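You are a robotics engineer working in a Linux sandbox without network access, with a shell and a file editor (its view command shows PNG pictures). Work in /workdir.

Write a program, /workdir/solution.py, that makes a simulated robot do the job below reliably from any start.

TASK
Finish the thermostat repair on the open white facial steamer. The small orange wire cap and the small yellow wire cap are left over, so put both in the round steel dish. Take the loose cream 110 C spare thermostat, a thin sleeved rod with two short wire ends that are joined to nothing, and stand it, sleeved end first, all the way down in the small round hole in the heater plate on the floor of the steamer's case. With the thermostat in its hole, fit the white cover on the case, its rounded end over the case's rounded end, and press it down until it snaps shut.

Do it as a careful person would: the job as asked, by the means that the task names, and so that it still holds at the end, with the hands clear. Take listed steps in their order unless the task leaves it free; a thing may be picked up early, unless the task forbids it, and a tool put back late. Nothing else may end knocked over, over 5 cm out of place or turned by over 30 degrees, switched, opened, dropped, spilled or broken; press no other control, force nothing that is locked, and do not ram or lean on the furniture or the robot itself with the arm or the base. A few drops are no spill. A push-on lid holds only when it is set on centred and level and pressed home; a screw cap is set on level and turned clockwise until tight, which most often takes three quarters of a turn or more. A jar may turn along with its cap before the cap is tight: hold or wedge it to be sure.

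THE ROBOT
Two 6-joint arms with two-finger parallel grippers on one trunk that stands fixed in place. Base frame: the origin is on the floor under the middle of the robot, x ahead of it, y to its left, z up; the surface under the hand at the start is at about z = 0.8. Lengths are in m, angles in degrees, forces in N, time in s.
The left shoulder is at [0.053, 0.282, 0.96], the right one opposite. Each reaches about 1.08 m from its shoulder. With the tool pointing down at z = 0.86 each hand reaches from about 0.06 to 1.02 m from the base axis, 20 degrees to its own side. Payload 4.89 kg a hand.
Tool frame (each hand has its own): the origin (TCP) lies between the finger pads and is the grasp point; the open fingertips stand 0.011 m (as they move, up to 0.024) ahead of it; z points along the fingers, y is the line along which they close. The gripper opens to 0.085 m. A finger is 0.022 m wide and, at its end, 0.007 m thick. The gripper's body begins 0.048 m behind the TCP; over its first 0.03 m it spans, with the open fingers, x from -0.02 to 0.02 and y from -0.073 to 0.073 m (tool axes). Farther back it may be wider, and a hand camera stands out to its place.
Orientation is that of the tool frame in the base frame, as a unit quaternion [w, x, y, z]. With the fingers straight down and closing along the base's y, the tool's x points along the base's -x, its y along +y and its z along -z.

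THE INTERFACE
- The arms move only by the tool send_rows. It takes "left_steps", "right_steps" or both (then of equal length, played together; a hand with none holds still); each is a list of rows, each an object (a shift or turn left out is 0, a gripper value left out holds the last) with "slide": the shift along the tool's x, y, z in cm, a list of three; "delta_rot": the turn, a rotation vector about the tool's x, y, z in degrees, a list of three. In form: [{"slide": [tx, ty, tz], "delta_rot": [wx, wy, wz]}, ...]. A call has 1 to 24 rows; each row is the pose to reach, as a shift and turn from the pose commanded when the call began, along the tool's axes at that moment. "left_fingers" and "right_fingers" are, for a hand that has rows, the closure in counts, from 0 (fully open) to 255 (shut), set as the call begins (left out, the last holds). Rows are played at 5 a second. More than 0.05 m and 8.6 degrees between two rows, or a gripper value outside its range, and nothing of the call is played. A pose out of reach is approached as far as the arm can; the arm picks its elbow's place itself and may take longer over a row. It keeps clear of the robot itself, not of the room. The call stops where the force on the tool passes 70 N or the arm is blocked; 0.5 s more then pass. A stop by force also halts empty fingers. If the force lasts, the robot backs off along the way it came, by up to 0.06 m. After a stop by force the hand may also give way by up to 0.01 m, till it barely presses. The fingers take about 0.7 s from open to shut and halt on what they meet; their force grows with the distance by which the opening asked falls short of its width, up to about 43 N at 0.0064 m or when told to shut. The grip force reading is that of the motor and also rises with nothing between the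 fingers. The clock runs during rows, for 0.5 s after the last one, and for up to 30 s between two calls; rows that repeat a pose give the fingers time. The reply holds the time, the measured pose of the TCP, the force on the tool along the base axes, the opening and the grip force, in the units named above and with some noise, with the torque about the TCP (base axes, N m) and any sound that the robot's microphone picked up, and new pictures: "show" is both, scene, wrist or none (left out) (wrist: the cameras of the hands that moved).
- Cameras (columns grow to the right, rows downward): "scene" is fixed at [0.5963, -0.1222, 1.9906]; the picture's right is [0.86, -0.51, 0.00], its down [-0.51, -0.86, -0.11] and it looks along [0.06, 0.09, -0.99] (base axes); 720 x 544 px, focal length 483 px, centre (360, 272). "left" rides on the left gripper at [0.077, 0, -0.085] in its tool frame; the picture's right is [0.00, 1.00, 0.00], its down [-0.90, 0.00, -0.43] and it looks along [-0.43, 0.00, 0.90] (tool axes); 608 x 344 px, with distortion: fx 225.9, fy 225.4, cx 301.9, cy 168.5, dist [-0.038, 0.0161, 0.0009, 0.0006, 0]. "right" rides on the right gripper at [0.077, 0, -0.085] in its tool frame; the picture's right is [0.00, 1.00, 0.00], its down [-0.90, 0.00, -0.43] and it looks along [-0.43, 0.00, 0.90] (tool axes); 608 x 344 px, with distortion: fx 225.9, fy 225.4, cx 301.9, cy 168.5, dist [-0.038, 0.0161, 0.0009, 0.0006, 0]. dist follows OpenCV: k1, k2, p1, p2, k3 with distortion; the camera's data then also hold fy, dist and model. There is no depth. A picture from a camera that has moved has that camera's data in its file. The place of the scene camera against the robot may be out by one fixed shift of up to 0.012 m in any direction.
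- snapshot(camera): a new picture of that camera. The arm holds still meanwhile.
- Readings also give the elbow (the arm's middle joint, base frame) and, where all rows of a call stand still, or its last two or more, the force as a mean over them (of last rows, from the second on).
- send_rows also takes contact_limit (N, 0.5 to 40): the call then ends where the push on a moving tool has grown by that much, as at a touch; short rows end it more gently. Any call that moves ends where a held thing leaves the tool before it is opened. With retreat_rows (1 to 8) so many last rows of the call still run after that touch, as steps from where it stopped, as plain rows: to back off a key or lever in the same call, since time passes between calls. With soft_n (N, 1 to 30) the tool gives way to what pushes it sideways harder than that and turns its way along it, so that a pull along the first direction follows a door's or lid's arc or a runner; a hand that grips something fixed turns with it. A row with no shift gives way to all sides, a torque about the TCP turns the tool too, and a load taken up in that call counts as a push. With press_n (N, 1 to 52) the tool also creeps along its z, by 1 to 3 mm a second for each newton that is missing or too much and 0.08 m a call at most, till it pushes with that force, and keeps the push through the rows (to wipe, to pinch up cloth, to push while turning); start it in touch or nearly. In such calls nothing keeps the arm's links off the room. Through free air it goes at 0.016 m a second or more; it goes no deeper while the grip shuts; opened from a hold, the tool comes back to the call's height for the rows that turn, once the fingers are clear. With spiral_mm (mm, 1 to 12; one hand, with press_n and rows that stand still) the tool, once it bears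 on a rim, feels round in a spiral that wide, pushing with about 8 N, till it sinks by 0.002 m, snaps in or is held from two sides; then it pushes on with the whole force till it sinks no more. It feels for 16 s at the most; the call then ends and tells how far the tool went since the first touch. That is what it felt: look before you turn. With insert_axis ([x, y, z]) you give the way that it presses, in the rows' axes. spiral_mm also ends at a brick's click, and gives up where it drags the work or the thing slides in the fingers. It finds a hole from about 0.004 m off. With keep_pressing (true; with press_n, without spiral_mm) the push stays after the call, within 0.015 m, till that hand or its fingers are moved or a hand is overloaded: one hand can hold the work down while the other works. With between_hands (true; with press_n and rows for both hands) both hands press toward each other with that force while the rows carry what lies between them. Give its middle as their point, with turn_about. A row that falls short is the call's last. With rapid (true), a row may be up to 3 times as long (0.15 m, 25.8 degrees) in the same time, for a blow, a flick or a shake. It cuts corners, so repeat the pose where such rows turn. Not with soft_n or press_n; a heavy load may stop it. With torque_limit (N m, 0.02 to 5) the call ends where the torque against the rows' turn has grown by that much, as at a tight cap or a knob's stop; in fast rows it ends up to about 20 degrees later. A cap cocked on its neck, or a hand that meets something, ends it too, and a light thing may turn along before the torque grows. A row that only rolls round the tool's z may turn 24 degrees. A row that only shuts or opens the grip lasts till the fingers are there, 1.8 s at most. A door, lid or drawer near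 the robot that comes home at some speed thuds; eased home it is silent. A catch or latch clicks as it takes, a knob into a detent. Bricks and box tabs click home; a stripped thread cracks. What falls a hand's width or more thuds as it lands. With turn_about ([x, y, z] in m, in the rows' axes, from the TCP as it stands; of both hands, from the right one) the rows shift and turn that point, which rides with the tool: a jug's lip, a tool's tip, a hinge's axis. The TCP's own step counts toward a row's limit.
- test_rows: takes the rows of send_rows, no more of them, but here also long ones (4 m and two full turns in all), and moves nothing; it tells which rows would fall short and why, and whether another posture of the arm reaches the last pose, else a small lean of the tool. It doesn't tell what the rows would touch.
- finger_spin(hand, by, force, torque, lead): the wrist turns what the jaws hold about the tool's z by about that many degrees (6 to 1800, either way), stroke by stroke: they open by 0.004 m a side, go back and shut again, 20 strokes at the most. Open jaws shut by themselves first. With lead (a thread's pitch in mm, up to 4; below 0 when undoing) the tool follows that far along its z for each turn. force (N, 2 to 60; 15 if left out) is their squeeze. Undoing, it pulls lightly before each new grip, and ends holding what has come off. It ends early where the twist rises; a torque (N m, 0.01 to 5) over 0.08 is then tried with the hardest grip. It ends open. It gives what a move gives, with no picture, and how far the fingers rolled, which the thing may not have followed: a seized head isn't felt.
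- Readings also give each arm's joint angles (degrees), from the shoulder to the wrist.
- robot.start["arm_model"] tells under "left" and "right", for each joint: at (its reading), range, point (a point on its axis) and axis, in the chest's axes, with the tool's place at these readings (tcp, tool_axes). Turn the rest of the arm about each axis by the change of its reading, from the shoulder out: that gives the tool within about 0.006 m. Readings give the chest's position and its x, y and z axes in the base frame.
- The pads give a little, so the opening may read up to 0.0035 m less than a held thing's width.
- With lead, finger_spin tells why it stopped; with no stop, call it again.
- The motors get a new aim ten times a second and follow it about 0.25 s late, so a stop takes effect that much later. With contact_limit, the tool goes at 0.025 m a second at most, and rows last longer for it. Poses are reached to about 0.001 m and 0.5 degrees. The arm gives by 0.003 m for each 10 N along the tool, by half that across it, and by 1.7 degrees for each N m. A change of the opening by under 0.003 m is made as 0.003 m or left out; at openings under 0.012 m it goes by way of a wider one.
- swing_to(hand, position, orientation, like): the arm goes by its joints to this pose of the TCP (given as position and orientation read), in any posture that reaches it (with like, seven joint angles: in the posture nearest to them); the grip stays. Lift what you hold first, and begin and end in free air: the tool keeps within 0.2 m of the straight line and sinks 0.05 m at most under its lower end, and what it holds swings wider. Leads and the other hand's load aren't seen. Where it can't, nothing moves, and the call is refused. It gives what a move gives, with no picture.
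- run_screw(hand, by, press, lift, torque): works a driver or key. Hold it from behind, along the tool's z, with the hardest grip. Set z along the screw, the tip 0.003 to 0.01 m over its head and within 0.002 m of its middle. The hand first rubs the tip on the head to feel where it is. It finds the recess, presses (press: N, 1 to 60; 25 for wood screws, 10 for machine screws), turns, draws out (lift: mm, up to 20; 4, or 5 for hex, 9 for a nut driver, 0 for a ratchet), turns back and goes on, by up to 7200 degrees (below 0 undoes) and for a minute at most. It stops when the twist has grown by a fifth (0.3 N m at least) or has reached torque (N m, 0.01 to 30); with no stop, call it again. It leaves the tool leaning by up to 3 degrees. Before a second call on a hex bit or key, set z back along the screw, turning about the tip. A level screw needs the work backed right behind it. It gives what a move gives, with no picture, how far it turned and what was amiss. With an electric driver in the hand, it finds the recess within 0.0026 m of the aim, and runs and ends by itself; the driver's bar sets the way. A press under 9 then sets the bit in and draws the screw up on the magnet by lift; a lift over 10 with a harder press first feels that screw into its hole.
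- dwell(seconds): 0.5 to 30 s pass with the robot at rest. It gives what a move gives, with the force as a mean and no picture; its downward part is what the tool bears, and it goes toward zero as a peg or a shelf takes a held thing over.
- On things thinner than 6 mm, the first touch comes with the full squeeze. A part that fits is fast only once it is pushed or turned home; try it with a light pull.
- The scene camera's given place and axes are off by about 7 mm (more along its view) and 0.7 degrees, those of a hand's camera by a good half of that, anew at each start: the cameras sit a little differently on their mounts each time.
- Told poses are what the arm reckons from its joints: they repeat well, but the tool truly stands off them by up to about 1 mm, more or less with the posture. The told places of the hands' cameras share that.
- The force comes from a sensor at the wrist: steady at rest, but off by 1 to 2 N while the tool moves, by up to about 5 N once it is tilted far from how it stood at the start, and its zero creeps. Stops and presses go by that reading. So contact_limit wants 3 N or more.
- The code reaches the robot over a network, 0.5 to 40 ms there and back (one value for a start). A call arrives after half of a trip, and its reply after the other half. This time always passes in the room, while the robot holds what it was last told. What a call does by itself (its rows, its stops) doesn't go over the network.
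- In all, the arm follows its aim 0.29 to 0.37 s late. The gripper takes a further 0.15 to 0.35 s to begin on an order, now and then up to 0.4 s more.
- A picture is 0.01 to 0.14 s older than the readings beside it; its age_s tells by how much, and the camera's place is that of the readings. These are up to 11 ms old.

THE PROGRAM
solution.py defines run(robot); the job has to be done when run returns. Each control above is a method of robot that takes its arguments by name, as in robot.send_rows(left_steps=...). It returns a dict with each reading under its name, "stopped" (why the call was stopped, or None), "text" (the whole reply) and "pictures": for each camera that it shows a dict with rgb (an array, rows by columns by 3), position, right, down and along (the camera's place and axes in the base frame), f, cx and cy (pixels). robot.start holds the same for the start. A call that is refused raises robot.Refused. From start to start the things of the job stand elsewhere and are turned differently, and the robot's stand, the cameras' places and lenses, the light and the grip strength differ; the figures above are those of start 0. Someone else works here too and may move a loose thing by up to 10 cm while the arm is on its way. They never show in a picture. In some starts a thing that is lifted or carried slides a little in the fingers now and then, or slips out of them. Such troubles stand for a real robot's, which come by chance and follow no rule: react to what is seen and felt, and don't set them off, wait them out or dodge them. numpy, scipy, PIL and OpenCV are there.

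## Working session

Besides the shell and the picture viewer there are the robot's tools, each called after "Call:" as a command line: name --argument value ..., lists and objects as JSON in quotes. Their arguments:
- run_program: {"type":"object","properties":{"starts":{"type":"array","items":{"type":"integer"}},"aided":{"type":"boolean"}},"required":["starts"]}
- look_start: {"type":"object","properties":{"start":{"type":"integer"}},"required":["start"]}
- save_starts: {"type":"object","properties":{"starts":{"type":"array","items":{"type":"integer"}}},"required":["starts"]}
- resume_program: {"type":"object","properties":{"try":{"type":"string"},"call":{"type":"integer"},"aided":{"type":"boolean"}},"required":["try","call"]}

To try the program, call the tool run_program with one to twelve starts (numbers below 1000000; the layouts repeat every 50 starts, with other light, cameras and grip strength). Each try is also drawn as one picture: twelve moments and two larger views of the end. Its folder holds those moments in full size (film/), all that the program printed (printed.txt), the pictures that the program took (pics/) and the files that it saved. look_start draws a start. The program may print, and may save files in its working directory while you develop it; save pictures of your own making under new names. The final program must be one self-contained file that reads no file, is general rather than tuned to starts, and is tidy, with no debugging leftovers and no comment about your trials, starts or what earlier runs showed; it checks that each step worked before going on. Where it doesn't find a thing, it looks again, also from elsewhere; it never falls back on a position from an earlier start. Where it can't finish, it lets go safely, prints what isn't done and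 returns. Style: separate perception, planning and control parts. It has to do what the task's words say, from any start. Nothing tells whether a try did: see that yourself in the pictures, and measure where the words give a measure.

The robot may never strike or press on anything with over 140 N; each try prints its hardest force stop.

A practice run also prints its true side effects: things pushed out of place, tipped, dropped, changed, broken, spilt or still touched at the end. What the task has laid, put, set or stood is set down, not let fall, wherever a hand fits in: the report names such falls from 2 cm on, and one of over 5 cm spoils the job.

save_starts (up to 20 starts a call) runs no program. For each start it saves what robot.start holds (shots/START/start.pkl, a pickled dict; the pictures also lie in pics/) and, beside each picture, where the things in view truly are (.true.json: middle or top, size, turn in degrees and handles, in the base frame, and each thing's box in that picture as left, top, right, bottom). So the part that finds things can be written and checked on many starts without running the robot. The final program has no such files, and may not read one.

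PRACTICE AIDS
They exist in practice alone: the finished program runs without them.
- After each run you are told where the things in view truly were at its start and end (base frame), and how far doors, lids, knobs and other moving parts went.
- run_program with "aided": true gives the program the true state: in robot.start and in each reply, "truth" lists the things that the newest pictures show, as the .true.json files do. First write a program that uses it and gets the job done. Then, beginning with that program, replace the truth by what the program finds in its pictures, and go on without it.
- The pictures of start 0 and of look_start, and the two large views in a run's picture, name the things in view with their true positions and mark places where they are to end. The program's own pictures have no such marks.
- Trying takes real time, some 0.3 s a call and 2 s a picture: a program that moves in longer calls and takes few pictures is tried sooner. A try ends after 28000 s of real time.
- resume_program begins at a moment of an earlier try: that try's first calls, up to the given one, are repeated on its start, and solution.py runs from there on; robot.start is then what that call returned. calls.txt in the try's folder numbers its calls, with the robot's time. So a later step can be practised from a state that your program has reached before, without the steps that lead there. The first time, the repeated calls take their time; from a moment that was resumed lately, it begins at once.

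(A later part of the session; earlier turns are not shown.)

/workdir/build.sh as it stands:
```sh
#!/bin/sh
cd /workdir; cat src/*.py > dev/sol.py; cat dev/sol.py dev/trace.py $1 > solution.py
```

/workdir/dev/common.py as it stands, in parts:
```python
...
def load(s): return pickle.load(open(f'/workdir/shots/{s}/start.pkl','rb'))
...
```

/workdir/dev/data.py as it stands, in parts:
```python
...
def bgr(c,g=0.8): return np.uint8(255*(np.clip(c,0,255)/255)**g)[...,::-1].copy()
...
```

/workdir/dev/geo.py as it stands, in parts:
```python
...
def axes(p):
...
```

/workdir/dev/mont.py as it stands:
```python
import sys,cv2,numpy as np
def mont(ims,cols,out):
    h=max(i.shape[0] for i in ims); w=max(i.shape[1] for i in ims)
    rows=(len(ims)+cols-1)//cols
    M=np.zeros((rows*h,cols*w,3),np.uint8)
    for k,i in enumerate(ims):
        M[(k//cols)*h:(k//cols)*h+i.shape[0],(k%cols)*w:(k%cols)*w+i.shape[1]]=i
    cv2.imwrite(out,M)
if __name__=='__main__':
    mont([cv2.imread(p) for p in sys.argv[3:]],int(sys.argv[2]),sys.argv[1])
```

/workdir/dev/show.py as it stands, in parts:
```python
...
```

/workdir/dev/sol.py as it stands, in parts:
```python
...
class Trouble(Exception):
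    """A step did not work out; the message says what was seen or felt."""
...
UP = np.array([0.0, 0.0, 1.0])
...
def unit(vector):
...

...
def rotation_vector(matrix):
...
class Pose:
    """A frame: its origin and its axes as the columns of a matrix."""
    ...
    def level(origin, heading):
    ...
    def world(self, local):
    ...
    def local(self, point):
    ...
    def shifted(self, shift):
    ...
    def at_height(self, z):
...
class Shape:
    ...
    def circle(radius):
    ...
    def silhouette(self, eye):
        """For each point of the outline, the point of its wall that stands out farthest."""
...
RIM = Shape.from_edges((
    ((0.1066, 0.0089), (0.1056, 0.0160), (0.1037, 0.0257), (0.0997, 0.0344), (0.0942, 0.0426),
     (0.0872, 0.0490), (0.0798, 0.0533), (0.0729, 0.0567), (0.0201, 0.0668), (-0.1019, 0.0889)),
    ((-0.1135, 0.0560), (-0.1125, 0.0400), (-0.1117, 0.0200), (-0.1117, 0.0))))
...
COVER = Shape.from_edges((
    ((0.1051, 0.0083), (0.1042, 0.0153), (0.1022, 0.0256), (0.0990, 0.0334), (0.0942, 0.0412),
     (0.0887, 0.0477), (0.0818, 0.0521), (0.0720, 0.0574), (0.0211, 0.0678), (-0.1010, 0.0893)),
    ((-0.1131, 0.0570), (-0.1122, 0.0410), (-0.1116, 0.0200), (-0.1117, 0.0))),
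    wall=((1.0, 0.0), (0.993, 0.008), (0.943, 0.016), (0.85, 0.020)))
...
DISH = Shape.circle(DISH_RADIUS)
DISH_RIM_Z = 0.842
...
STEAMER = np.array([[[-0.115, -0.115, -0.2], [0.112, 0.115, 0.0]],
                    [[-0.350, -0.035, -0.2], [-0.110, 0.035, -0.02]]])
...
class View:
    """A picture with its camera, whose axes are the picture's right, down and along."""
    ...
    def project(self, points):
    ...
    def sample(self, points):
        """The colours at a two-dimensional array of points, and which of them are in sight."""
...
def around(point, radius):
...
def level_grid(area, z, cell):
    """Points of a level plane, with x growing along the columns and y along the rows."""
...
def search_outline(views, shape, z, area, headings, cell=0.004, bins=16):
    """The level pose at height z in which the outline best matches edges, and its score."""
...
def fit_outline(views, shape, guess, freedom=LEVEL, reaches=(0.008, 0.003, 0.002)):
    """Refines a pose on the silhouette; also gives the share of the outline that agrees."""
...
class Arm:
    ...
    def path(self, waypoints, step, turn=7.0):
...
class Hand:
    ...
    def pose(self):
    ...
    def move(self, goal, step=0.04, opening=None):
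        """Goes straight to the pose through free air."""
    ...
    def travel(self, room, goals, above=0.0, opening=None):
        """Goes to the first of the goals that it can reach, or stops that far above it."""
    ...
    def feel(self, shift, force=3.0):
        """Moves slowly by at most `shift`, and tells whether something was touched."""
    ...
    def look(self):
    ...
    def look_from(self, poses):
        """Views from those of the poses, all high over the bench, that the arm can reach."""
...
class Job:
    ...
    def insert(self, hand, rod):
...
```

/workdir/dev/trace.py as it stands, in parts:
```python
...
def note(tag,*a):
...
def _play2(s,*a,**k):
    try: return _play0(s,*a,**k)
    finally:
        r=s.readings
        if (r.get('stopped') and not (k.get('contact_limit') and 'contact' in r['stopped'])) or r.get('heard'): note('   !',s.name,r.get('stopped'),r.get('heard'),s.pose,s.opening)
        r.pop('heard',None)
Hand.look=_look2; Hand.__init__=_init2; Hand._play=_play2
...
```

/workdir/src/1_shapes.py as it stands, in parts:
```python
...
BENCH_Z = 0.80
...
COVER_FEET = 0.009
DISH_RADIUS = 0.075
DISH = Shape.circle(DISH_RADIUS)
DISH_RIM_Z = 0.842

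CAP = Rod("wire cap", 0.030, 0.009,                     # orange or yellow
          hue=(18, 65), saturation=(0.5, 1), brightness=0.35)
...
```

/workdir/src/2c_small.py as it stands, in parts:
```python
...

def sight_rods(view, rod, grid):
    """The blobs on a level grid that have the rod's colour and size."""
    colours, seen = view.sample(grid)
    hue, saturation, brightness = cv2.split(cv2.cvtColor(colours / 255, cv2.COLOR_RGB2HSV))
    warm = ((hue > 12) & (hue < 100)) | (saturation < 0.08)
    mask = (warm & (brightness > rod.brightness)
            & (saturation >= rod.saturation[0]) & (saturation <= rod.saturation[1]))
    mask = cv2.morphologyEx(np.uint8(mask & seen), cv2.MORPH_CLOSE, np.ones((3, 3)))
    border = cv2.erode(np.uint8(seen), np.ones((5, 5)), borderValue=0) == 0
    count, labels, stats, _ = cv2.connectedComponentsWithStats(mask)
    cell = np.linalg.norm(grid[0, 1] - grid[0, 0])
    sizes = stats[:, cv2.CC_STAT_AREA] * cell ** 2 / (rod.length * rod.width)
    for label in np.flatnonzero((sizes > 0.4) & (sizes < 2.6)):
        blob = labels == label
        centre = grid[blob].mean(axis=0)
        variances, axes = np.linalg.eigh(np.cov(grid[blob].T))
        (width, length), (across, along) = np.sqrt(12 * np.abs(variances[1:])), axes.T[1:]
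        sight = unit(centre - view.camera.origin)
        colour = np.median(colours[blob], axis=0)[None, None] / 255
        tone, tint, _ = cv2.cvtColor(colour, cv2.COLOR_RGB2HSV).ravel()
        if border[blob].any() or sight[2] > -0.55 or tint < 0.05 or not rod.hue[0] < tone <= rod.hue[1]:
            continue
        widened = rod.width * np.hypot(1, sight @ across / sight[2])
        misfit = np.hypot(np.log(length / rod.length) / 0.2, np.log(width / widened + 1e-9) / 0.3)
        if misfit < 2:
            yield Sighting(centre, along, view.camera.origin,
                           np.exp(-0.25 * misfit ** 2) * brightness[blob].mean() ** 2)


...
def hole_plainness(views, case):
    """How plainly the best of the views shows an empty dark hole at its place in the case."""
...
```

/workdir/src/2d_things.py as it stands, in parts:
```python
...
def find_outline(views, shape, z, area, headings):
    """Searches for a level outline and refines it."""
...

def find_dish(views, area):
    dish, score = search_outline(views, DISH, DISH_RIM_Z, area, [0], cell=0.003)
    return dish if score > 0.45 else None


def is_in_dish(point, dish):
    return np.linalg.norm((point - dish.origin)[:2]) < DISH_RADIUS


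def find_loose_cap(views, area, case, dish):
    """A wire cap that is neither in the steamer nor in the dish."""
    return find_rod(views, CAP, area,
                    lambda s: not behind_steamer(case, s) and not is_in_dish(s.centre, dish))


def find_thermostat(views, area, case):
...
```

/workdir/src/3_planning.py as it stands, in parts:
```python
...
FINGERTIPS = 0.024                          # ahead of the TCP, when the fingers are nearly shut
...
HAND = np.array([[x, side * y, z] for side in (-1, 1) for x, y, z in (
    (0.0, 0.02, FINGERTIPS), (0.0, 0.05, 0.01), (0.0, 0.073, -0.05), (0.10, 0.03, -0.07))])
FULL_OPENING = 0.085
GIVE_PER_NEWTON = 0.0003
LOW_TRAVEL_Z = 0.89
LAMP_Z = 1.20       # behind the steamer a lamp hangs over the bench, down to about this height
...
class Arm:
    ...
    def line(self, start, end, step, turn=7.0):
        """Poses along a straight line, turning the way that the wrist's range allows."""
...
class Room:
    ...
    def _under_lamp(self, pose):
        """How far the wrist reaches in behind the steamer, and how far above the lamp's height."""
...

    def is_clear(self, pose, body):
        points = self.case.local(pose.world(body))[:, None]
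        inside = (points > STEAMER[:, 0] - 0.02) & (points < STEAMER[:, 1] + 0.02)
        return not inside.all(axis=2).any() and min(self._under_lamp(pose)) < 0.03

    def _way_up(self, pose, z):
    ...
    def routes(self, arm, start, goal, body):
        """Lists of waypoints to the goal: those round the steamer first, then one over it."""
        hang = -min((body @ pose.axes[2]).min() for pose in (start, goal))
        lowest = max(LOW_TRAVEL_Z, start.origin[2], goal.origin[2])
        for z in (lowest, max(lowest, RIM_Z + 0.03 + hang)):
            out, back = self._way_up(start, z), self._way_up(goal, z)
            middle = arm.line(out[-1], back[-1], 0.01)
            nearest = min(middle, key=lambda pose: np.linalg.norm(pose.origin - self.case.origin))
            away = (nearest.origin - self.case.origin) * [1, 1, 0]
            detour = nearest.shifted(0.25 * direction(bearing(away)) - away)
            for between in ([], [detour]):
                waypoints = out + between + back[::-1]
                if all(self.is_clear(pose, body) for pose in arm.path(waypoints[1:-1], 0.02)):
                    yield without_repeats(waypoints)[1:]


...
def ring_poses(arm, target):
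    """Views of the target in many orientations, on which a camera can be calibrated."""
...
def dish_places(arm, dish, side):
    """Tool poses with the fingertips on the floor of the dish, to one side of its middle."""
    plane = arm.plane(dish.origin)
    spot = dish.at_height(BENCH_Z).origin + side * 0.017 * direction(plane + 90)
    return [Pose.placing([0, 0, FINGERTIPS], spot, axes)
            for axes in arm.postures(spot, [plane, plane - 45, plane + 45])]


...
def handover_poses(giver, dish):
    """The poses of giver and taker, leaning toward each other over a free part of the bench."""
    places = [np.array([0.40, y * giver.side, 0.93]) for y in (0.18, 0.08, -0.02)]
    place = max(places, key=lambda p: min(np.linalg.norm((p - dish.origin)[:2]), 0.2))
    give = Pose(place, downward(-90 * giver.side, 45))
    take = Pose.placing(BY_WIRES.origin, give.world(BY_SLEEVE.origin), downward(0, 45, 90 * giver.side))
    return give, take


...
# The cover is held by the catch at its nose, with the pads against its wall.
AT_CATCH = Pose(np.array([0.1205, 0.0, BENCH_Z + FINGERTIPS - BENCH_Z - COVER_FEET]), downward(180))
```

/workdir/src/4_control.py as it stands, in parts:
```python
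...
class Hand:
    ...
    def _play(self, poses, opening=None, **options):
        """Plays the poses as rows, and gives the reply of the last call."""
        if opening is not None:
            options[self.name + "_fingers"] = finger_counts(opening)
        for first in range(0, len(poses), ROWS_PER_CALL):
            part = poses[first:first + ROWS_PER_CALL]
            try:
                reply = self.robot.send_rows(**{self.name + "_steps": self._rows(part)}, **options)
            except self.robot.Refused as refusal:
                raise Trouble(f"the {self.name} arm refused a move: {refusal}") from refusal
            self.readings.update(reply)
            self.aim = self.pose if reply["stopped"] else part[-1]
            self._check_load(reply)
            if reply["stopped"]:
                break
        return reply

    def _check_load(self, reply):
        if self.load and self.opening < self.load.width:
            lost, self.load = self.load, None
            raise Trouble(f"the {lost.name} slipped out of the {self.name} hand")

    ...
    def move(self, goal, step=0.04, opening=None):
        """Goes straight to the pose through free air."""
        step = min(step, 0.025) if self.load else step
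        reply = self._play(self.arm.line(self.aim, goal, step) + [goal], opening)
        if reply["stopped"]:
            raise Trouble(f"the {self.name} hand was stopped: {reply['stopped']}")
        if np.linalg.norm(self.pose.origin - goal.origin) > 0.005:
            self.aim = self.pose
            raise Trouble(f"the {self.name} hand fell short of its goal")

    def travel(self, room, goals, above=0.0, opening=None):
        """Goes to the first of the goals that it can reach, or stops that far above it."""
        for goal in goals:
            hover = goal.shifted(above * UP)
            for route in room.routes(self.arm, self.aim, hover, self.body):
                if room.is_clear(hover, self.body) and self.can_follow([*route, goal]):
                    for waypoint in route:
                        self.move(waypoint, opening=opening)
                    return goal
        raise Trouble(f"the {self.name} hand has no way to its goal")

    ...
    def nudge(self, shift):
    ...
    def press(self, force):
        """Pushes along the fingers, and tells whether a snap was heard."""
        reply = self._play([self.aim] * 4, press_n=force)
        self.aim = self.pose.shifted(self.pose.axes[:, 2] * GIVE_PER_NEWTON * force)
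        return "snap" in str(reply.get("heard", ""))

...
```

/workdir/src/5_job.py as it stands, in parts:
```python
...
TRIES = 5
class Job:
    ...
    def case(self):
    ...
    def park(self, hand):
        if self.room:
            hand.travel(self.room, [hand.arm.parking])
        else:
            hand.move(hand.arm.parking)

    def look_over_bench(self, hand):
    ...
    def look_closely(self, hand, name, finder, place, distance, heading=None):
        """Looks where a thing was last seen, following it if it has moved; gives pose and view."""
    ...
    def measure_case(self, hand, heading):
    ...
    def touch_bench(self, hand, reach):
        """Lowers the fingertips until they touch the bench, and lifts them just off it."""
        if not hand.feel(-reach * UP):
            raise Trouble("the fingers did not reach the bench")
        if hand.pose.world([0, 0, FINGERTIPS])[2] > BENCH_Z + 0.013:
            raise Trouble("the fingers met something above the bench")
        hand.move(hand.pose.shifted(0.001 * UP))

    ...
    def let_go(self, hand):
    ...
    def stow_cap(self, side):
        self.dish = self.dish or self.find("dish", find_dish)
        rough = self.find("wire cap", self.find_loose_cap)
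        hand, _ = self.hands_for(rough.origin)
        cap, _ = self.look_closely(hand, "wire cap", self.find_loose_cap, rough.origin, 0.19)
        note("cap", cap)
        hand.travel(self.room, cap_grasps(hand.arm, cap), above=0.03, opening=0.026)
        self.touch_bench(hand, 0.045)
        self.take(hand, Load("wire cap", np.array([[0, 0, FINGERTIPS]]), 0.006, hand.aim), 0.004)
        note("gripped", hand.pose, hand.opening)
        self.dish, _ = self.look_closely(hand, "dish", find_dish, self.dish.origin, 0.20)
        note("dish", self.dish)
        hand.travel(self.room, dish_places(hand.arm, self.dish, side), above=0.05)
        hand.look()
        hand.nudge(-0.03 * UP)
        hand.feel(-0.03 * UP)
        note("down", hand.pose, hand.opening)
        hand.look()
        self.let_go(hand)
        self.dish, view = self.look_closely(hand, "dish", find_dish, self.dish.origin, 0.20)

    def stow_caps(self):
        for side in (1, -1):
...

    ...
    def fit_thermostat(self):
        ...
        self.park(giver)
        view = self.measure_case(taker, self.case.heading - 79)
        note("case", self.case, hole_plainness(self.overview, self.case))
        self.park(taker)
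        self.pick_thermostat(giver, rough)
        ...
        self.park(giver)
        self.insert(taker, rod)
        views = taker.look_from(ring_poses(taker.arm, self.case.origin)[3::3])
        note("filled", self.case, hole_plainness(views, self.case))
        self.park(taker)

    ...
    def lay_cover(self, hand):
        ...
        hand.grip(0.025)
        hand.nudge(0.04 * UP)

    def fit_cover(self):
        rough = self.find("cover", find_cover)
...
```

```bash
cd /workdir && cat >> dev/data.py <<'E'
def pv(run,n):
    p=pickle.load(open(f'/workdir/runs/{run}/p{n}.pkl','rb')); return View(p['rgb'],p['free'],Pose(*p['camera']),p['lens'],p['dist'])
def pd(run,n): return pickle.load(open(f'/workdir/runs/{run}/p{n}.pkl','rb'))
E
G=0.8 python3 dev/show.py a 3 0.8 runs/014_start0 p28 p29 p30 p35 p36 p37 p38 p40 p41 p42 p43 p44 p45 p46 p39
```

```text
(no output)
```

View /workdir/view/a.png

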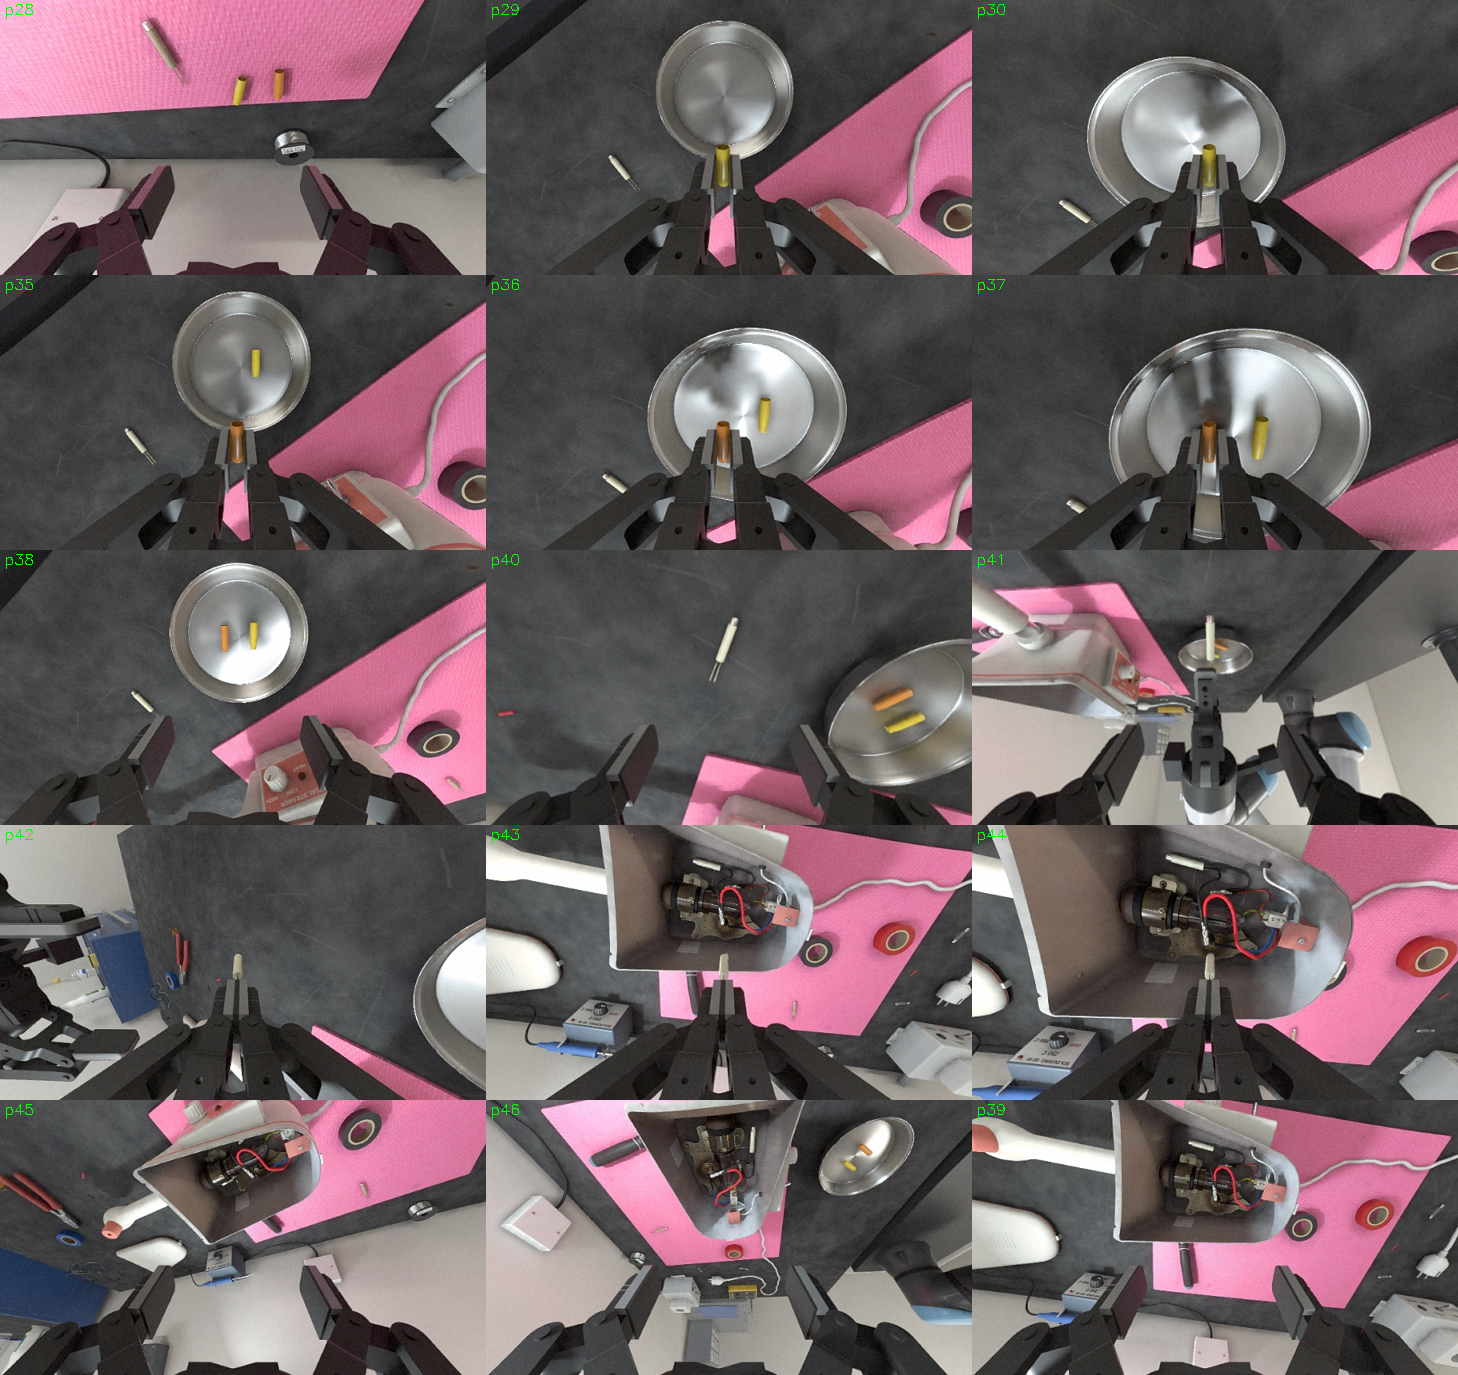

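```bash
cd /workdir && cat > dev/t_dish.py <<'E'
import sys; sys.path.insert(0,'/workdir/dev')
from data import *
run='014_start0'; d=Pose.level([0.393,0.027,0.842],0)
for n in (29,30,31,32,35,36,37,38):
    v=pv(run,n); p,q=search_outline([v],DISH,DISH_RIM_Z,around(d.origin,0.15),[0],cell=0.003)
    f,s=fit_outline([v],DISH,d,reaches=(0.006,0.003))
    neg=[round(fit_outline([v],DISH,d.shifted(o),reaches=(0.006,0.003))[1],2) for o in ([0.025,0,0],[0,0.025,0],[-0.025,0,0],[0.05,0.05,0])]
    g=level_grid(around(d.origin,0.056),0.819,0.0005); c,seen=v.sample(g); h,sa,b=cv2.split(cv2.cvtColor(c/255,cv2.COLOR_RGB2HSV))
    m=seen&(h>15)&(h<70)&(sa>0.45)&(b>0.3)&(np.linalg.norm(g[...,:2]-d.origin[:2],axis=2)<0.055)
    print(n,p.origin,round(q,2),f.origin,round(s,2),neg,round(m.sum()*0.0005**2/(0.03*0.009),2))
E
python3 dev/t_dish.py
```

```text
29 [0.393 0.027 0.842] 0.52 [0.3937 0.0254 0.842 ] 1.0 [np.float64(0.23), np.float64(0.14), np.float64(0.2), 0.0] 0.0
30 [0.393 0.027 0.842] 0.29 [0.3935 0.0261 0.842 ] 1.0 [np.float64(0.21), 0.0, 0.0, 0.0] 0.29
31 [0.393 0.027 0.842] 0.21 [0.3936 0.0262 0.842 ] 1.0 [0.0, 0.0, 0.0, 0.0] 0.17
32 [0.393 0.024 0.842] 0.65 [0.3936 0.0257 0.842 ] 0.99 [np.float64(0.11), np.float64(0.15), np.float64(0.18), 0.0] 1.0
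35 [0.393 0.027 0.842] 0.54 [0.3937 0.0255 0.842 ] 1.0 [np.float64(0.2), np.float64(0.11), np.float64(0.14), 0.0] 1.2
36 [0.393 0.027 0.842] 0.3 [0.3934 0.0259 0.842 ] 1.0 [np.float64(0.11), np.float64(0.2), 0.0, 0.0] 1.18
37 [0.393 0.027 0.842] 0.22 [0.3933 0.0257 0.842 ] 1.0 [0.0, 0.0, 0.0, 0.0] 0.28
38 [0.393 0.024 0.842] 0.65 [0.3936 0.0256 0.842 ] 1.0 [np.float64(0.11), np.float64(0.14), np.float64(0.18), 0.0] 2.03
```

```bash
cd /workdir && python3 - <<'E'
s=open('src/2d_things.py').read()
a=s.index('def find_dish'); b=s.index('def is_in_dish')
s=s[:a]+'''def find_dish(views, area):
    return find_outline(views, DISH, DISH_RIM_Z, area, [0])


def count_caps_in_dish(view, dish):
    """Goes by the area of their colours, as they may lie against each other."""
    cell = 0.0005
    grid = level_grid(around(dish.origin, DISH_RADIUS), DISH_FLOOR_Z + CAP.width / 2, cell)
    mask, _, _ = colour_mask(view, CAP, grid)
    inside = np.linalg.norm((grid - dish.origin)[..., :2], axis=2) < 0.8 * DISH_RADIUS
    note("area", mask[inside].sum() * cell ** 2 / (CAP.length * CAP.width))
    return int(mask[inside].sum() * cell ** 2 / (CAP.length * CAP.width) + 0.55)


'''+s[b:]
open('src/2d_things.py','w').write(s)
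s=open('src/2c_small.py').read()
a=s.index('def sight_rods'); b=s.index('    border = cv2.erode')
s=s[:a]+'''def colour_mask(view, rod, grid):
    """Which points of a grid have about the rod's colour, the colours, and which are in sight."""
    colours, seen = view.sample(grid)
    hue, saturation, brightness = cv2.split(cv2.cvtColor(colours / 255, cv2.COLOR_RGB2HSV))
    warm = ((hue > 12) & (hue < 100)) | (saturation < 0.08)
    mask = (seen & warm & (brightness > rod.brightness)
            & (saturation >= rod.saturation[0]) & (saturation <= rod.saturation[1]))
    return cv2.morphologyEx(np.uint8(mask), cv2.MORPH_CLOSE, np.ones((3, 3))), colours, seen


def sight_rods(view, rod, grid):
    """The blobs on a level grid that have the rod's colour and size."""
    mask, colours, seen = colour_mask(view, rod, grid)
'''+s[b:]
s=s.replace('tone, tint, _ = cv2','tone, tint, brightness = cv2').replace('brightness[blob].mean() ** 2','brightness ** 2')
open('src/2c_small.py','w').write(s)
s=open('src/1_shapes.py').read()
s=s.replace('DISH_RIM_Z = 0.842\n','DISH_RIM_Z = 0.842\nDISH_FLOOR_Z = 0.814\n')
open('src/1_shapes.py','w').write(s)
s=open('src/3_planning.py').read()
s=s.replace('spot = dish.at_height(BENCH_Z)','spot = dish.at_height(DISH_FLOOR_Z)')
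a=s.index('    places = [np.array([0.40'); b=s.index('    give = Pose(place')
s=s[:a]+'''    def room_from_dish(place):      # also behind the rod, as the giver's camera sees it
        return min(np.linalg.norm(place[:2] - [0, 0.08 * giver.side] - dish.origin[:2]), 0.18)

    place = max((np.array([0.40, y * giver.side, 0.93]) for y in (0.18, 0.26, 0.0)), key=room_from_dish)
'''+s[b:]
s=s.replace("BENCH_Z + FINGERTIPS - BENCH_Z - COVER_FEET","FINGERTIPS - COVER_FEET")
open('src/3_planning.py','w').write(s)
s=open('src/5_job.py').read()
s=s.replace('''        if self.room:
            hand.travel(self.room, [hand.arm.parking])
        else:
            hand.move(hand.arm.parking)
''','''        routes = self.room.routes(hand.arm, hand.aim, hand.arm.parking, hand.body) if self.room else ()
        for waypoint in next(iter(routes), [hand.arm.parking]):
            hand.move(waypoint)
''')
a=s.index('        self.dish, _ = self.look_closely(hand, "dish"'); b=s.index('    def stow_caps')
s=s[:a]+'''        self.lower_into_dish(hand, side)
        self.let_go(hand)
        self.dish, view = self.look_closely(hand, "dish", find_dish, self.dish.origin, 0.20)
        note("count", count_caps_in_dish(view, self.dish))

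    def lower_into_dish(self, hand, side):
        for _ in range(TRIES):
            self.dish, _ = self.look_closely(hand, "dish", find_dish, self.dish.origin, 0.20)
            hand.travel(self.room, dish_places(hand.arm, self.dish, side), above=0.04)
            touched = hand.feel(-0.05 * UP)
            note("down", hand.pose, hand.opening)
            if touched and find_dish([hand.look()], around(self.dish.origin, 0.01)):
                return
        raise Trouble("the wire cap did not come down in the dish")

'''+s[b:]
s=s.replace('''        view = self.measure_case(taker, self.case.heading - 79)
        note("case", self.case, hole_plainness(self.overview, self.case))
''','''        view = self.measure_case(taker, self.case.heading - 140)
        note("case", self.case, hole_plainness([view], self.case))
''')
s=s.replace('''        views = taker.look_from(ring_poses(taker.arm, self.case.origin)[3::3])
        note("filled", self.case, hole_plainness(views, self.case))
''','''        view = self.measure_case(taker, self.case.heading - 140)
        note("filled", self.case, hole_plainness([view], self.case))
''')
open('src/5_job.py','w').write(s)
E
sed -i "s/if (r.get('stopped') and not (k.get('contact_limit') and 'contact' in r\['stopped'\]))/if (r.get('stopped') and not (k.get('contact_limit') and 'as much as was asked' in r['stopped']))/" dev/trace.py; ./build.sh
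```

```text
(no output)
```

Call:
run_program --starts '[0]' --aided true

```text
start 0: the program ran to its end; ended at 295 s after 229 calls; force stops 0; side effects: none; picture: runs/016_start0/film.png
truly, at the start (base frame, m): wire cap middle [0.894, 0.316, 0.81], turned 96.0 degrees; steel parts dish middle [0.394, 0.026, 0.821], turned -82.0 degrees; wire cap middle [0.902, 0.277, 0.81], turned 79.0 degrees; spare thermostat middle [0.401, -0.15, 0.804], turned 90.0 degrees; heater hole top [0.673, 0.01, 0.819], turned -90.0 degrees; facial steamer middle [0.645, -0.008, 0.875], turned -90.0 degrees; steam nozzle middle [0.645, -0.25, 0.87], turned to 0.0 degrees (shut 0.0, open 90.0); heat knob middle [0.545, -0.024, 0.889], turned to 35.0 degrees (shut -35.0, open 35.0); white lamp lead middle [0.619, 0.076, 0.881]; steamer power switch middle [0.542, 0.031, 0.884], turned to -25.0 degrees (shut -25.0, open 25.0); insulating tape middle [0.65, 0.335, 0.814], turned 50.0 degrees; wired thermostat middle [0.596, -0.032, 0.844], turned 177.0 degrees; blue wire middle [0.661, 0.064, 0.871]; brown wire middle [0.619, 0.055, 0.851]; red wire middle [0.646, 0.04, 0.884]; thermostat lead middle [0.614, -0.004, 0.861]
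truly, at the end (base frame, m): wire cap middle [0.384, 0.014, 0.819], turned 55.0 degrees; steel parts dish middle [0.394, 0.026, 0.821], turned -82.0 degrees; wire cap middle [0.402, 0.04, 0.819], turned 55.0 degrees; spare thermostat middle [0.674, 0.01, 0.85], turned -169.0 degrees; heater hole top [0.673, 0.01, 0.819], turned -90.0 degrees; facial steamer middle [0.645, -0.008, 0.875], turned -90.0 degrees; pliers middle [0.559, -0.518, 0.808], turned -15.0 degrees; steamer cord middle [0.543, 0.491, 0.807]; fuse test button middle [0.594, 0.68, 0.831], slid to -0.0 (shut 0.0, open 0.002); blackened fuse middle [0.62, 0.47, 0.803], turned -11.0 degrees; fuse tester middle [0.63, 0.68, 0.818], turned -90.0 degrees
truly, parts that move: steam nozzle turns from 0 (shut) to 90 (open) degrees: 0 at the start, 0 to 0 on the way, 0 at the end; heat knob turns from -35 (shut) to 35 (open) degrees: 35 at the start, 35 to 35 on the way, 35 at the end; steamer power switch turns from -25 (shut) to 25 (open) degrees: -25 at the start, -25 to -25 on the way, -25 at the end; fuse test button slides from 0 (shut) to 2 (open) mm: -0 at the start, -0 to -0 on the way, -0 at the end; breaker test button slides from 0 (shut) to 2 (open) mm: -0 at the start, -0 to -0 on the way, -0 at the end; outlet breaker turns from -25 (shut) to 25 (open) degrees: 25 at the start, 25 to 25 on the way, 25 at the end; arm set screw turns from 0 (shut) to 540 (open) degrees: 0 at the start, 0 to 0 on the way, 0 at the end; front strap screw turns from 0 (shut) to 540 (open) degrees: 0 at the start, 0 to 0 on the way, 0 at the end
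[106 p28] cap [0.9035, 0.2766, 0.807] h168.98
[116 p28] gripped [0.9035, 0.2771, 0.8288] h168.98 0.0096
[132 p29] down [0.4032, 0.0389, 0.838] h145.45 0.0096
[135 p31] area 0.9593
[135 p31] count 1
[147 p33] cap [0.8934, 0.3164, 0.807] h-174.50
[157 p33] gripped [0.8944, 0.3155, 0.8291] h-174.61 0.0099
[173 p34] down [0.3833, 0.0124, 0.8381] h145.20 0.0099
[176 p36] area 1.9602
[176 p36] count 2
[182 p37] case [0.6448, -0.0064, 0.945] h90.00 0.7602
[193 p38] sleeve [0.394, -0.1499, 0.8035] h0.03
[201 p38] gripped [0.3856, -0.1492, 0.8247] h180.00 0.0065
[216 p38] wires [0.4029, -0.2036, 0.9565] h179.72 0.0012
[221 p39] rod [0.0025, -0.0001, 0.0502] h-0.00 0.8175 [-0. -0.  1.]
[238 p42] depth [0.6732, 0.0101, 0.9239] h-169.09 0.0003 [0. 0. 0.]
[242 p42] depth [0.6781, 0.0111, 0.8924] h-169.09 0.0318 [0.0025 0.     0.    ]
[251 p43] filled [0.6447, -0.0066, 0.945] h89.98 0.1786
[265 p45] case [0.6445, -0.0062, 0.945] h89.95
[270 p46] cover [0.8513, -0.4226, 0.809] h97.98
[284 p47] gripped [0.8357, -0.3108, 0.8253] h97.87 0.0099
TROUBLE the right hand has no way to its goal
```

```bash
cd /workdir && python3 - <<'E'
s=open('src/3_planning.py').read()
s=s.replace('''    def is_clear(self, pose, body):
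        points = self.case.local(pose.world(body))[:, None]
        inside = (points > STEAMER[:, 0] - 0.02) & (points < STEAMER[:, 1] + 0.02)
        return not inside.all(axis=2).any() and min(self._under_lamp(pose)) < 0.03
''','''    def _hits_steamer(self, pose, body):
        points = self.case.local(pose.world(body))[:, None]
        return np.all((points > STEAMER[:, 0] - 0.02) & (points < STEAMER[:, 1] + 0.02), axis=2).any()

    def is_clear(self, pose, body):
        return not self._hits_steamer(pose, body) and min(self._under_lamp(pose)) < 0.03
''')
s=s.replace("if all(self.is_clear(pose, body) for pose in arm.path(waypoints[1:-1], 0.02)):","if not any(self._hits_steamer(pose, body) for pose in arm.path(waypoints[1:-1], 0.02)):")
open('src/3_planning.py','w').write(s)
s=open('dev/trace.py').read()
s=s.replace("        r.pop('heard',None)","""        e=s.pose.origin-a[0][-1].origin
        if r.get('stopped'):
            d=unit(a[0][-1].origin-a0.origin+1e-9); e=e-d*(e@d)
        if np.linalg.norm(e)>0.0015 and not k.get('press_n'): note('   off',s.name,(e*1e3).round(1),s.pose,r[s.name+'_joint angles'],r[s.name+'_ft_force'],len(a[0]),a[1:],k)
        r.pop('heard',None)""").replace("    try: return _play0","    a0=s.aim\n    try: return _play0")
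open('dev/trace.py','w').write(s)
E
./build.sh
```

```text
(no output)
```

Call:
run_program --starts '[0]' --aided true

```text
start 0: the program ran to its end; ended at 312 s after 242 calls; force stops 0; side effects: none; picture: runs/017_start0/film.png
truly, at the start (base frame, m): wire cap middle [0.894, 0.316, 0.81], turned 96.0 degrees; steel parts dish middle [0.394, 0.026, 0.821], turned -82.0 degrees; wire cap middle [0.902, 0.277, 0.81], turned 79.0 degrees; spare thermostat middle [0.401, -0.15, 0.804], turned 90.0 degrees; heater hole top [0.673, 0.01, 0.819], turned -90.0 degrees; facial steamer middle [0.645, -0.008, 0.875], turned -90.0 degrees; steam nozzle middle [0.645, -0.25, 0.87], turned to 0.0 degrees (shut 0.0, open 90.0); heat knob middle [0.545, -0.024, 0.889], turned to 35.0 degrees (shut -35.0, open 35.0); white lamp lead middle [0.619, 0.076, 0.881]; steamer power switch middle [0.542, 0.031, 0.884], turned to -25.0 degrees (shut -25.0, open 25.0); insulating tape middle [0.65, 0.335, 0.814], turned 50.0 degrees; wired thermostat middle [0.596, -0.032, 0.844], turned 177.0 degrees; blue wire middle [0.661, 0.064, 0.871]; brown wire middle [0.619, 0.055, 0.851]; red wire middle [0.646, 0.04, 0.884]; thermostat lead middle [0.614, -0.004, 0.861]
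truly, at the end (base frame, m): wire cap middle [0.405, 0.036, 0.819], turned 55.0 degrees; steel parts dish middle [0.394, 0.026, 0.821], turned -82.0 degrees; wire cap middle [0.384, 0.011, 0.819], turned 55.0 degrees; spare thermostat middle [0.674, 0.01, 0.85], turned -169.0 degrees; heater hole top [0.674, 0.01, 0.819], turned -90.0 degrees; facial steamer middle [0.645, -0.007, 0.875], turned -90.0 degrees; pliers middle [0.559, -0.518, 0.808], turned -15.0 degrees; steamer cord middle [0.543, 0.491, 0.807]; fuse test button middle [0.594, 0.68, 0.831], slid to -0.0 (shut 0.0, open 0.002); blackened fuse middle [0.62, 0.47, 0.803], turned -11.0 degrees; fuse tester middle [0.63, 0.68, 0.818], turned -90.0 degrees
truly, parts that move: steam nozzle turns from 0 (shut) to 90 (open) degrees: 0 at the start, 0 to 0 on the way, 0 at the end; heat knob turns from -35 (shut) to 35 (open) degrees: 35 at the start, 35 to 35 on the way, 35 at the end; steamer power switch turns from -25 (shut) to 25 (open) degrees: -25 at the start, -25 to -25 on the way, -25 at the end; fuse test button slides from 0 (shut) to 2 (open) mm: -0 at the start, -0 to -0 on the way, -0 at the end; breaker test button slides from 0 (shut) to 2 (open) mm: -0 at the start, -0 to -0 on the way, -0 at the end; outlet breaker turns from -25 (shut) to 25 (open) degrees: 25 at the start, 25 to 25 on the way, 25 at the end; arm set screw turns from 0 (shut) to 540 (open) degrees: 0 at the start, 0 to 0 on the way, 0 at the end; front strap screw turns from 0 (shut) to 540 (open) degrees: 0 at the start, 0 to 0 on the way, 0 at the end

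[213 p38]    off left [ 0.1  0.3 -3.4] [0.4066, -0.1608, 0.996] h179.77 [35.4, 17.7, 0.0, 111.5, 159.2, 54.9, 44.8] [-2.4, 0.9, 0.7] 5 (0.026,) {}
[214 p38]    off left [ 0.4  0.8 -3.5] [0.4069, -0.2028, 0.9535] h179.77 [39.0, 25.9, 0.0, 107.8, 165.7, 56.8, 48.5] [-1.9, 1.8, 0.6] 4 (None,) {}
[216 p38]    off left [ 0.3  0.3 -3. ] [0.4068, -0.2033, 0.954] h179.83 [39.0, 25.9, 0.0, 107.8, 165.9, 56.7, 48.6] [-2.2, -1.4, 2.5] 1 (0.0,) {}
[216 p38] wires [0.4068, -0.2033, 0.954] h179.83 0.0012
[220 p39] rod [0.0068, -0.0001, 0.0451] h179.75 0.8318 [-0.1059  0.0002 -0.0436]
[226 p40]    off right [-0.7 -1.3 -1.2] [0.3593, -0.5613, 1.1488] h179.77 [-49.2, -25.8, 0.0, 108.6, 82.5, 89.9, -49.1] [-0.4, -0.2, -0.2] 16 (None,) {}
[227 p40]    off left [-0.7 -0.1 -3.4] [0.4058, -0.2037, 1.0457] h179.88 [39.1, 18.1, 0.0, 102.6, 152.8, 56.9, 48.6] [-1.9, 1.2, 0.0] 5 (None,) {}
[239 p42] depth [0.68, 0.011, 0.8878] h-169.09 0.0313 [0. 0. 0.]
[247 p43] filled [0.6448, -0.0066, 0.945] h89.95 0.1796
[259 p43]    off right [ 0.1 -1.5  0.4] [0.6448, -0.0389, 1.076] h89.68 [21.9, 27.1, 0.0, 65.9, 93.0, 89.7, 112.2] [-0.6, -0.4, 0.1] 3 (0.085,) {}
[262 p45] case [0.6446, -0.0063, 0.945] h89.94
[265 p45]    off right [-0.5 -1.7 -2.3] [0.8202, -0.4397, 1.0733] h97.91 [-11.8, 32.0, 0.0, 61.0, 100.7, 89.5, 70.2] [0.2, -0.7, -0.3] 13 (0.085,) {}
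[266 p45]    off right [-0.9 -1.8 -1.8] [0.8286, -0.4398, 0.9859] h97.91 [-11.7, 35.2, 0.0, 68.8, 111.7, 89.5, 70.3] [0.0, -0.1, 0.2] 4 (0.085,) {}
[266 p46] cover [0.8511, -0.4226, 0.809] h98.04
[268 p46]    off right [-0.8 -1.3 -1.7] [0.8199, -0.4393, 0.986] h97.91 [-11.8, 33.9, 0.0, 70.9, 112.6, 89.4, 70.2] [-0.1, 0.0, 0.0] 2 (0.018,) {}
[271 p46]    off right [-0.7 -0.4 -1.4] [0.8335, -0.3037, 0.8986] h98.03 [-1.4, 44.5, 0.0, 63.6, 108.1, 89.6, 80.6] [-0.5, -0.8, -0.2] 4 (0.018,) {}
[280 p47] gripped [0.8352, -0.3117, 0.8252] h98.03 0.0099
[291 p48] laid [0.6452, 0.1129, 0.9684] h89.84 [ 0.0005  0.0002 -0.0006] -0.1038
[297 p49] seat [0.0051, -0.0003, 0.004] h0.03 0.9273
[302 p49] top [0.6452, -0.0195, 0.9928] h89.84
[305 p49]    ! right None snap [0.6452, -0.0194, 0.9926] h89.84 0.0000
SNAP 30
[306 p49]    off right [-0.  -0.2 -5.8] [0.6452, -0.0196, 1.0178] h89.84 [23.5, 29.9, 0.0, 70.2, 99.7, 90.0, 113.7] [-0.3, -0.4, -0.1] 4 (None,) {}
TROUBLE the right hand fell short of its goal
[312 p49]    off right [ 1.2 -1.  -3.1] [0.3612, -0.561, 1.1469] h-179.77 [-49.0, -25.7, 0.0, 108.9, 83.0, 89.8, -49.2] [-0.3, -0.6, -0.2] 17 (None,) {}
```

```bash
cd /workdir && head -40 runs/017_start0/printed.txt | cut -c1-200
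```

```text
[109 p29] cap [0.8933, 0.3164, 0.807] h-174.51
[120 p29] gripped [0.8928, 0.3163, 0.8288] h-174.73 0.0096
[126 p29]    off left [ 0.5 -1.5 -0.9] [0.479, 0.1786, 0.9521] h158.80 [13.8, 3.0, 0.0, 116.1, 119.0, 89.9, -7.4] [0.7, 0.3, 0.2] 15 (None,) {}
[129 p29]    off left [ 0.7 -1.9 -1.1] [0.4232, 0.004, 0.9519] h145.45 [34.8, 11.9, 0.0, 105.8, 117.9, 89.9, 0.3] [0.0, 0.7, 0.2] 9 (None,) {}
[130 p30]    off left [ 0.7 -2.2 -1. ] [0.4041, 0.0375, 0.952] h145.45 [32.9, 7.0, 0.0, 111.7, 118.9, 89.9, -1.8] [0.6, -0.3, 0.3] 3 (None,) {}
[132 p30]    off left [ 0.8 -2.4 -1. ] [0.4042, 0.0373, 0.877] h145.45 [32.9, 13.4, 0.0, 117.2, 130.7, 89.9, -1.7] [0.2, -0.2, 0.5] 4 (None,) {}
[135 p30]    off left [ 0.9 -2.5 -0. ] [0.4043, 0.0372, 0.8384] h145.45 [32.9, 17.5, 0.0, 119.2, 136.8, 89.9, -1.7] [1.1, 0.8, 0.6] 13 () {'contact_limit': 3.0}
[135 p30] down [0.4043, 0.0372, 0.8384] h145.45 0.0096
[139 p32] area 0.9426
[139 p32] count 1
[146 p33] cap [0.9013, 0.2767, 0.807] h168.50
[157 p33] gripped [0.9011, 0.2779, 0.8287] h168.64 0.0096
[172 p34] down [0.384, 0.0122, 0.8381] h145.45 0.0096
[176 p36] area 1.9037
[176 p36] count 2
[179 p36]    off left [-1.3 -0.8  0.4] [0.421, 0.0051, 1.076] h145.45 [34.8, 6.3, 0.0, 93.1, 99.4, 89.9, 0.2] [0.0, -0.1, -0.6] 5 (0.085,) {}
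[181 p37] case [0.6449, -0.0067, 0.945] h89.97 0.7328
[183 p37]    off left [-1.6 -1.3  0.9] [0.663, -0.0315, 1.1509] h129.84 [26.6, 38.0, 0.0, 37.6, 75.6, 90.2, -23.6] [0.3, 0.5, -0.2] 3 (None,) {}
[190 p37]    off right [-1.5  0.4 -1.6] [0.428, -0.1348, 1.1484] h-159.16 [21.3, -6.1, 0.0, 94.9, 88.6, 90.5, 0.5] [-0.4, -0.7, 0.0] 12 (0.085,) {}
[192 p37]    off right [-1.6 -0.5 -1.6] [0.4279, -0.1357, 0.8847] h-159.16 [21.2, 6.6, 0.0, 124.0, 130.5, 90.4, 0.4] [-0.3, -0.6, 0.0] 8 (0.085,) {}
[192 p38] sleeve [0.3939, -0.1498, 0.8035] h-0.10
[194 p38]    off right [-1.7 -0.6 -1. ] [0.4278, -0.1358, 0.889] h-159.02 [21.2, 6.1, 0.0, 123.7, 129.7, 90.4, 0.2] [0.0, -0.7, -0.2] 2 (0.028,) {}
[195 p38]    off right [-1.5 -0.1 -1.1] [0.3824, -0.1499, 0.8889] h-179.89 [21.6, 0.1, 0.0, 130.3, 130.3, 90.3, 21.5] [-0.3, -0.4, 0.0] 4 (0.028,) {}
[196 p38]    off right [-2.1 -0.8 -0.7] [0.3818, -0.1506, 0.8536] h-179.89 [21.5, 4.4, 0.0, 132.9, 137.1, 90.3, 21.4] [-0.5, -0.5, -0.3] 2 (0.028,) {}
[199 p38]    off right [-1.7 -0.3 -0. ] [0.3822, -0.1501, 0.8237] h-179.89 [21.5, 8.7, 0.0, 134.5, 143.1, 90.3, 21.4] [0.1, -0.7, 0.4] 12 () {'contact_limit': 3.0}
[201 p38] gripped [0.3821, -0.1505, 0.8248] h-179.89 0.0065
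[211 p38]    off left [-1.  -0.9 -2.7] [0.4055, -0.162, 1.1473] h179.83 [35.5, 7.8, 0.0, 98.8, 136.6, 55.1, 44.9] [-2.1, 1.4, 0.4] 20 (0.026,) {}
[213 p38]    off left [ 0.1  0.3 -3.4] [0.4066, -0.1608, 0.996] h179.77 [35.4, 17.7, 0.0, 111.5, 159.2, 54.9, 44.8] [-2.4, 0.9, 0.7] 5 (0.026,) {}
[214 p38]    off left [ 0.4  0.8 -3.5] [0.4069, -0.2028, 0.9535] h179.77 [39.0, 25.9, 0.0, 107.8, 165.7, 56.8, 48.5] [-1.9, 1.8, 0.6] 4 (None,) {}
[216 p38]    off left [ 0.3  0.3 -3. ] [0.4068, -0.2033, 0.954] h179.83 [39.0, 25.9, 0.0, 107.8, 165.9, 56.7, 48.6] [-2.2, -1.4, 2.5] 1 (0.0,) {}
[216 p38] wires [0.4068, -0.2033, 0.954] h179.83 0.0012
[220 p39] rod [0.0068, -0.0001, 0.0451] h179.75 0.8318 [-0.1059  0.0002 -0.0436]
[226 p40]    off right [-0.7 -1.3 -1.2] [0.3593, -0.5613, 1.1488] h179.77 [-49.2, -25.8, 0.0, 108.6, 82.5, 89.9, -49.1] [-0.4, -0.2, -0.2] 16 (None,) {}
[227 p40]    off left [-0.7 -0.1 -3.4] [0.4058, -0.2037, 1.0457] h179.88 [39.1, 18.1, 0.0, 102.6, 152.8, 56.9, 48.6] [-1.9, 1.2, 0.0] 5 (None,) {}
[239 p42] depth [0.68, 0.011, 0.8878] h-169.09 0.0313 [0. 0. 0.]
[247 p43] filled [0.6448, -0.0066, 0.945] h89.95 0.1796
[259 p43]    off right [ 0.1 -1.5  0.4] [0.6448, -0.0389, 1.076] h89.68 [21.9, 27.1, 0.0, 65.9, 93.0, 89.7, 112.2] [-0.6, -0.4, 0.1] 3 (0.085,) {}
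[262 p45] case [0.6446, -0.0063, 0.945] h89.94
[265 p45]    off right [-0.5 -1.7 -2.3] [0.8202, -0.4397, 1.0733] h97.91 [-11.8, 32.0, 0.0, 61.0, 100.7, 89.5, 70.2] [0.2, -0.7, -0.3] 13 (0.085,) {}
[266 p45]    off right [-0.9 -1.8 -1.8] [0.8286, -0.4398, 0.9859] h97.91 [-11.7, 35.2, 0.0, 68.8, 111.7, 89.5, 70.3] [0.0, -0.1, 0.2] 4 (0.085,) {}
```

```bash
cd /workdir && python3 - <<'E'
s=open('src/4_control.py').read()
s=s.replace('''            self.aim = self.pose if reply["stopped"] else part[-1]
            self._check_load(reply)
''','''            self.aim = self._reached(part) if reply["stopped"] else part[-1]
            self._check_load(reply)
''')
s=s.replace('''    def _check_load(self''','''    def _reached(self, poses):
        """Where the aim lies after a stop: on the way through the poses, nearest to the tool."""
        tool = self.pose
        return min(self.arm.path([self.aim, *poses], step=0.0003, turn=0.1),
                   key=lambda pose: np.linalg.norm(pose.world(HAND) - tool.world(HAND)))

    def _check_load(self''')
a=s.index('        reply = self._play(self.arm.line(self.aim, goal, step) + [goal], opening)'); b=s.index('    def travel')
s=s[:a]+'''        for _ in range(3):
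            reply = self._play(self.arm.line(self.aim, goal, step) + [goal], opening)
            if reply["stopped"]:
                self.aim = self.pose
                raise Trouble(f"the {self.name} hand was stopped: {reply['stopped']}")
            if np.linalg.norm(rotation_vector(self.pose.axes @ goal.axes.T)) > 1.0:
                self.aim = self.pose
            elif np.linalg.norm(self.pose.origin - goal.origin) > 0.0013:
                self.aim = Pose(self.pose.origin, goal.axes)
            else:
                return
        raise Trouble(f"the {self.name} hand fell short of its goal")

'''+s[b:]
s=s.replace('''        self.aim = self.pose.shifted(self.pose.axes[:, 2] * GIVE_PER_NEWTON * force)
''','')
s=s.replace('''        reply = self._play([self.aim] * 4, press_n=force)
''','''        reply = self._play([self.aim] * 4, press_n=force)
''')
open('src/4_control.py','w').write(s)
s=open('src/5_job.py').read()
s=s.replace("hand.move(hand.pose.shifted(0.001 * UP))","hand.move(hand.aim.at_height(hand.pose.origin[2] + 0.001))")
s=s.replace('''                break
        hand.nudge(0.04 * UP)
''','''                break
        hand.nudge(0.04 * UP)
''')
open('src/5_job.py','w').write(s)
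s=open('src/3_planning.py').read()
s=s.replace("GIVE_PER_NEWTON = 0.0003\n","")
open('src/3_planning.py','w').write(s)
E
./build.sh
cat >> dev/data.py <<'E'
def draw(v,items,sc=2,g=0.8,crop=None):
    im=cv2.resize(bgr(v.rgb.astype(float),g),None,fx=sc,fy=sc,interpolation=cv2.INTER_CUBIC)
    for pts,c in items:
        for u in v.project(pts): cv2.circle(im,(int((u[0]+.5)*sc),int((u[1]+.5)*sc)),1,c,-1)
    return im if crop is None else im[int(crop[1]*sc):int(crop[3]*sc),int(crop[0]*sc):int(crop[2]*sc)]
def sil(v,shape,pose): return pose.world(shape.silhouette(pose.local(v.camera.origin)))
E
python3 - <<'E'
import sys; sys.path.insert(0,'/workdir/dev')
from data import *
r='017_start0'; case=Pose.level([0.6446,-0.0063,0.945],89.94)
v=pv(r,49); c=case.shifted(0.004*UP)
mont([draw(v,[(sil(v,COVER,c),(0,255,0))],2.2,1.3,(130,0,480,250)),draw(pv(r,45),[(case.world(RIM.points),(0,255,0))],2.2,1.0,(130,0,480,250)),draw(pv(r,47),[],2.2,1,(130,94,480,344)),draw(pv(r,48),[(case.world(RIM.points),(0,255,0))],2.2,1,(130,94,480,344))],2,'/workdir/view/a.png')
E
```

```text
(no output)
```

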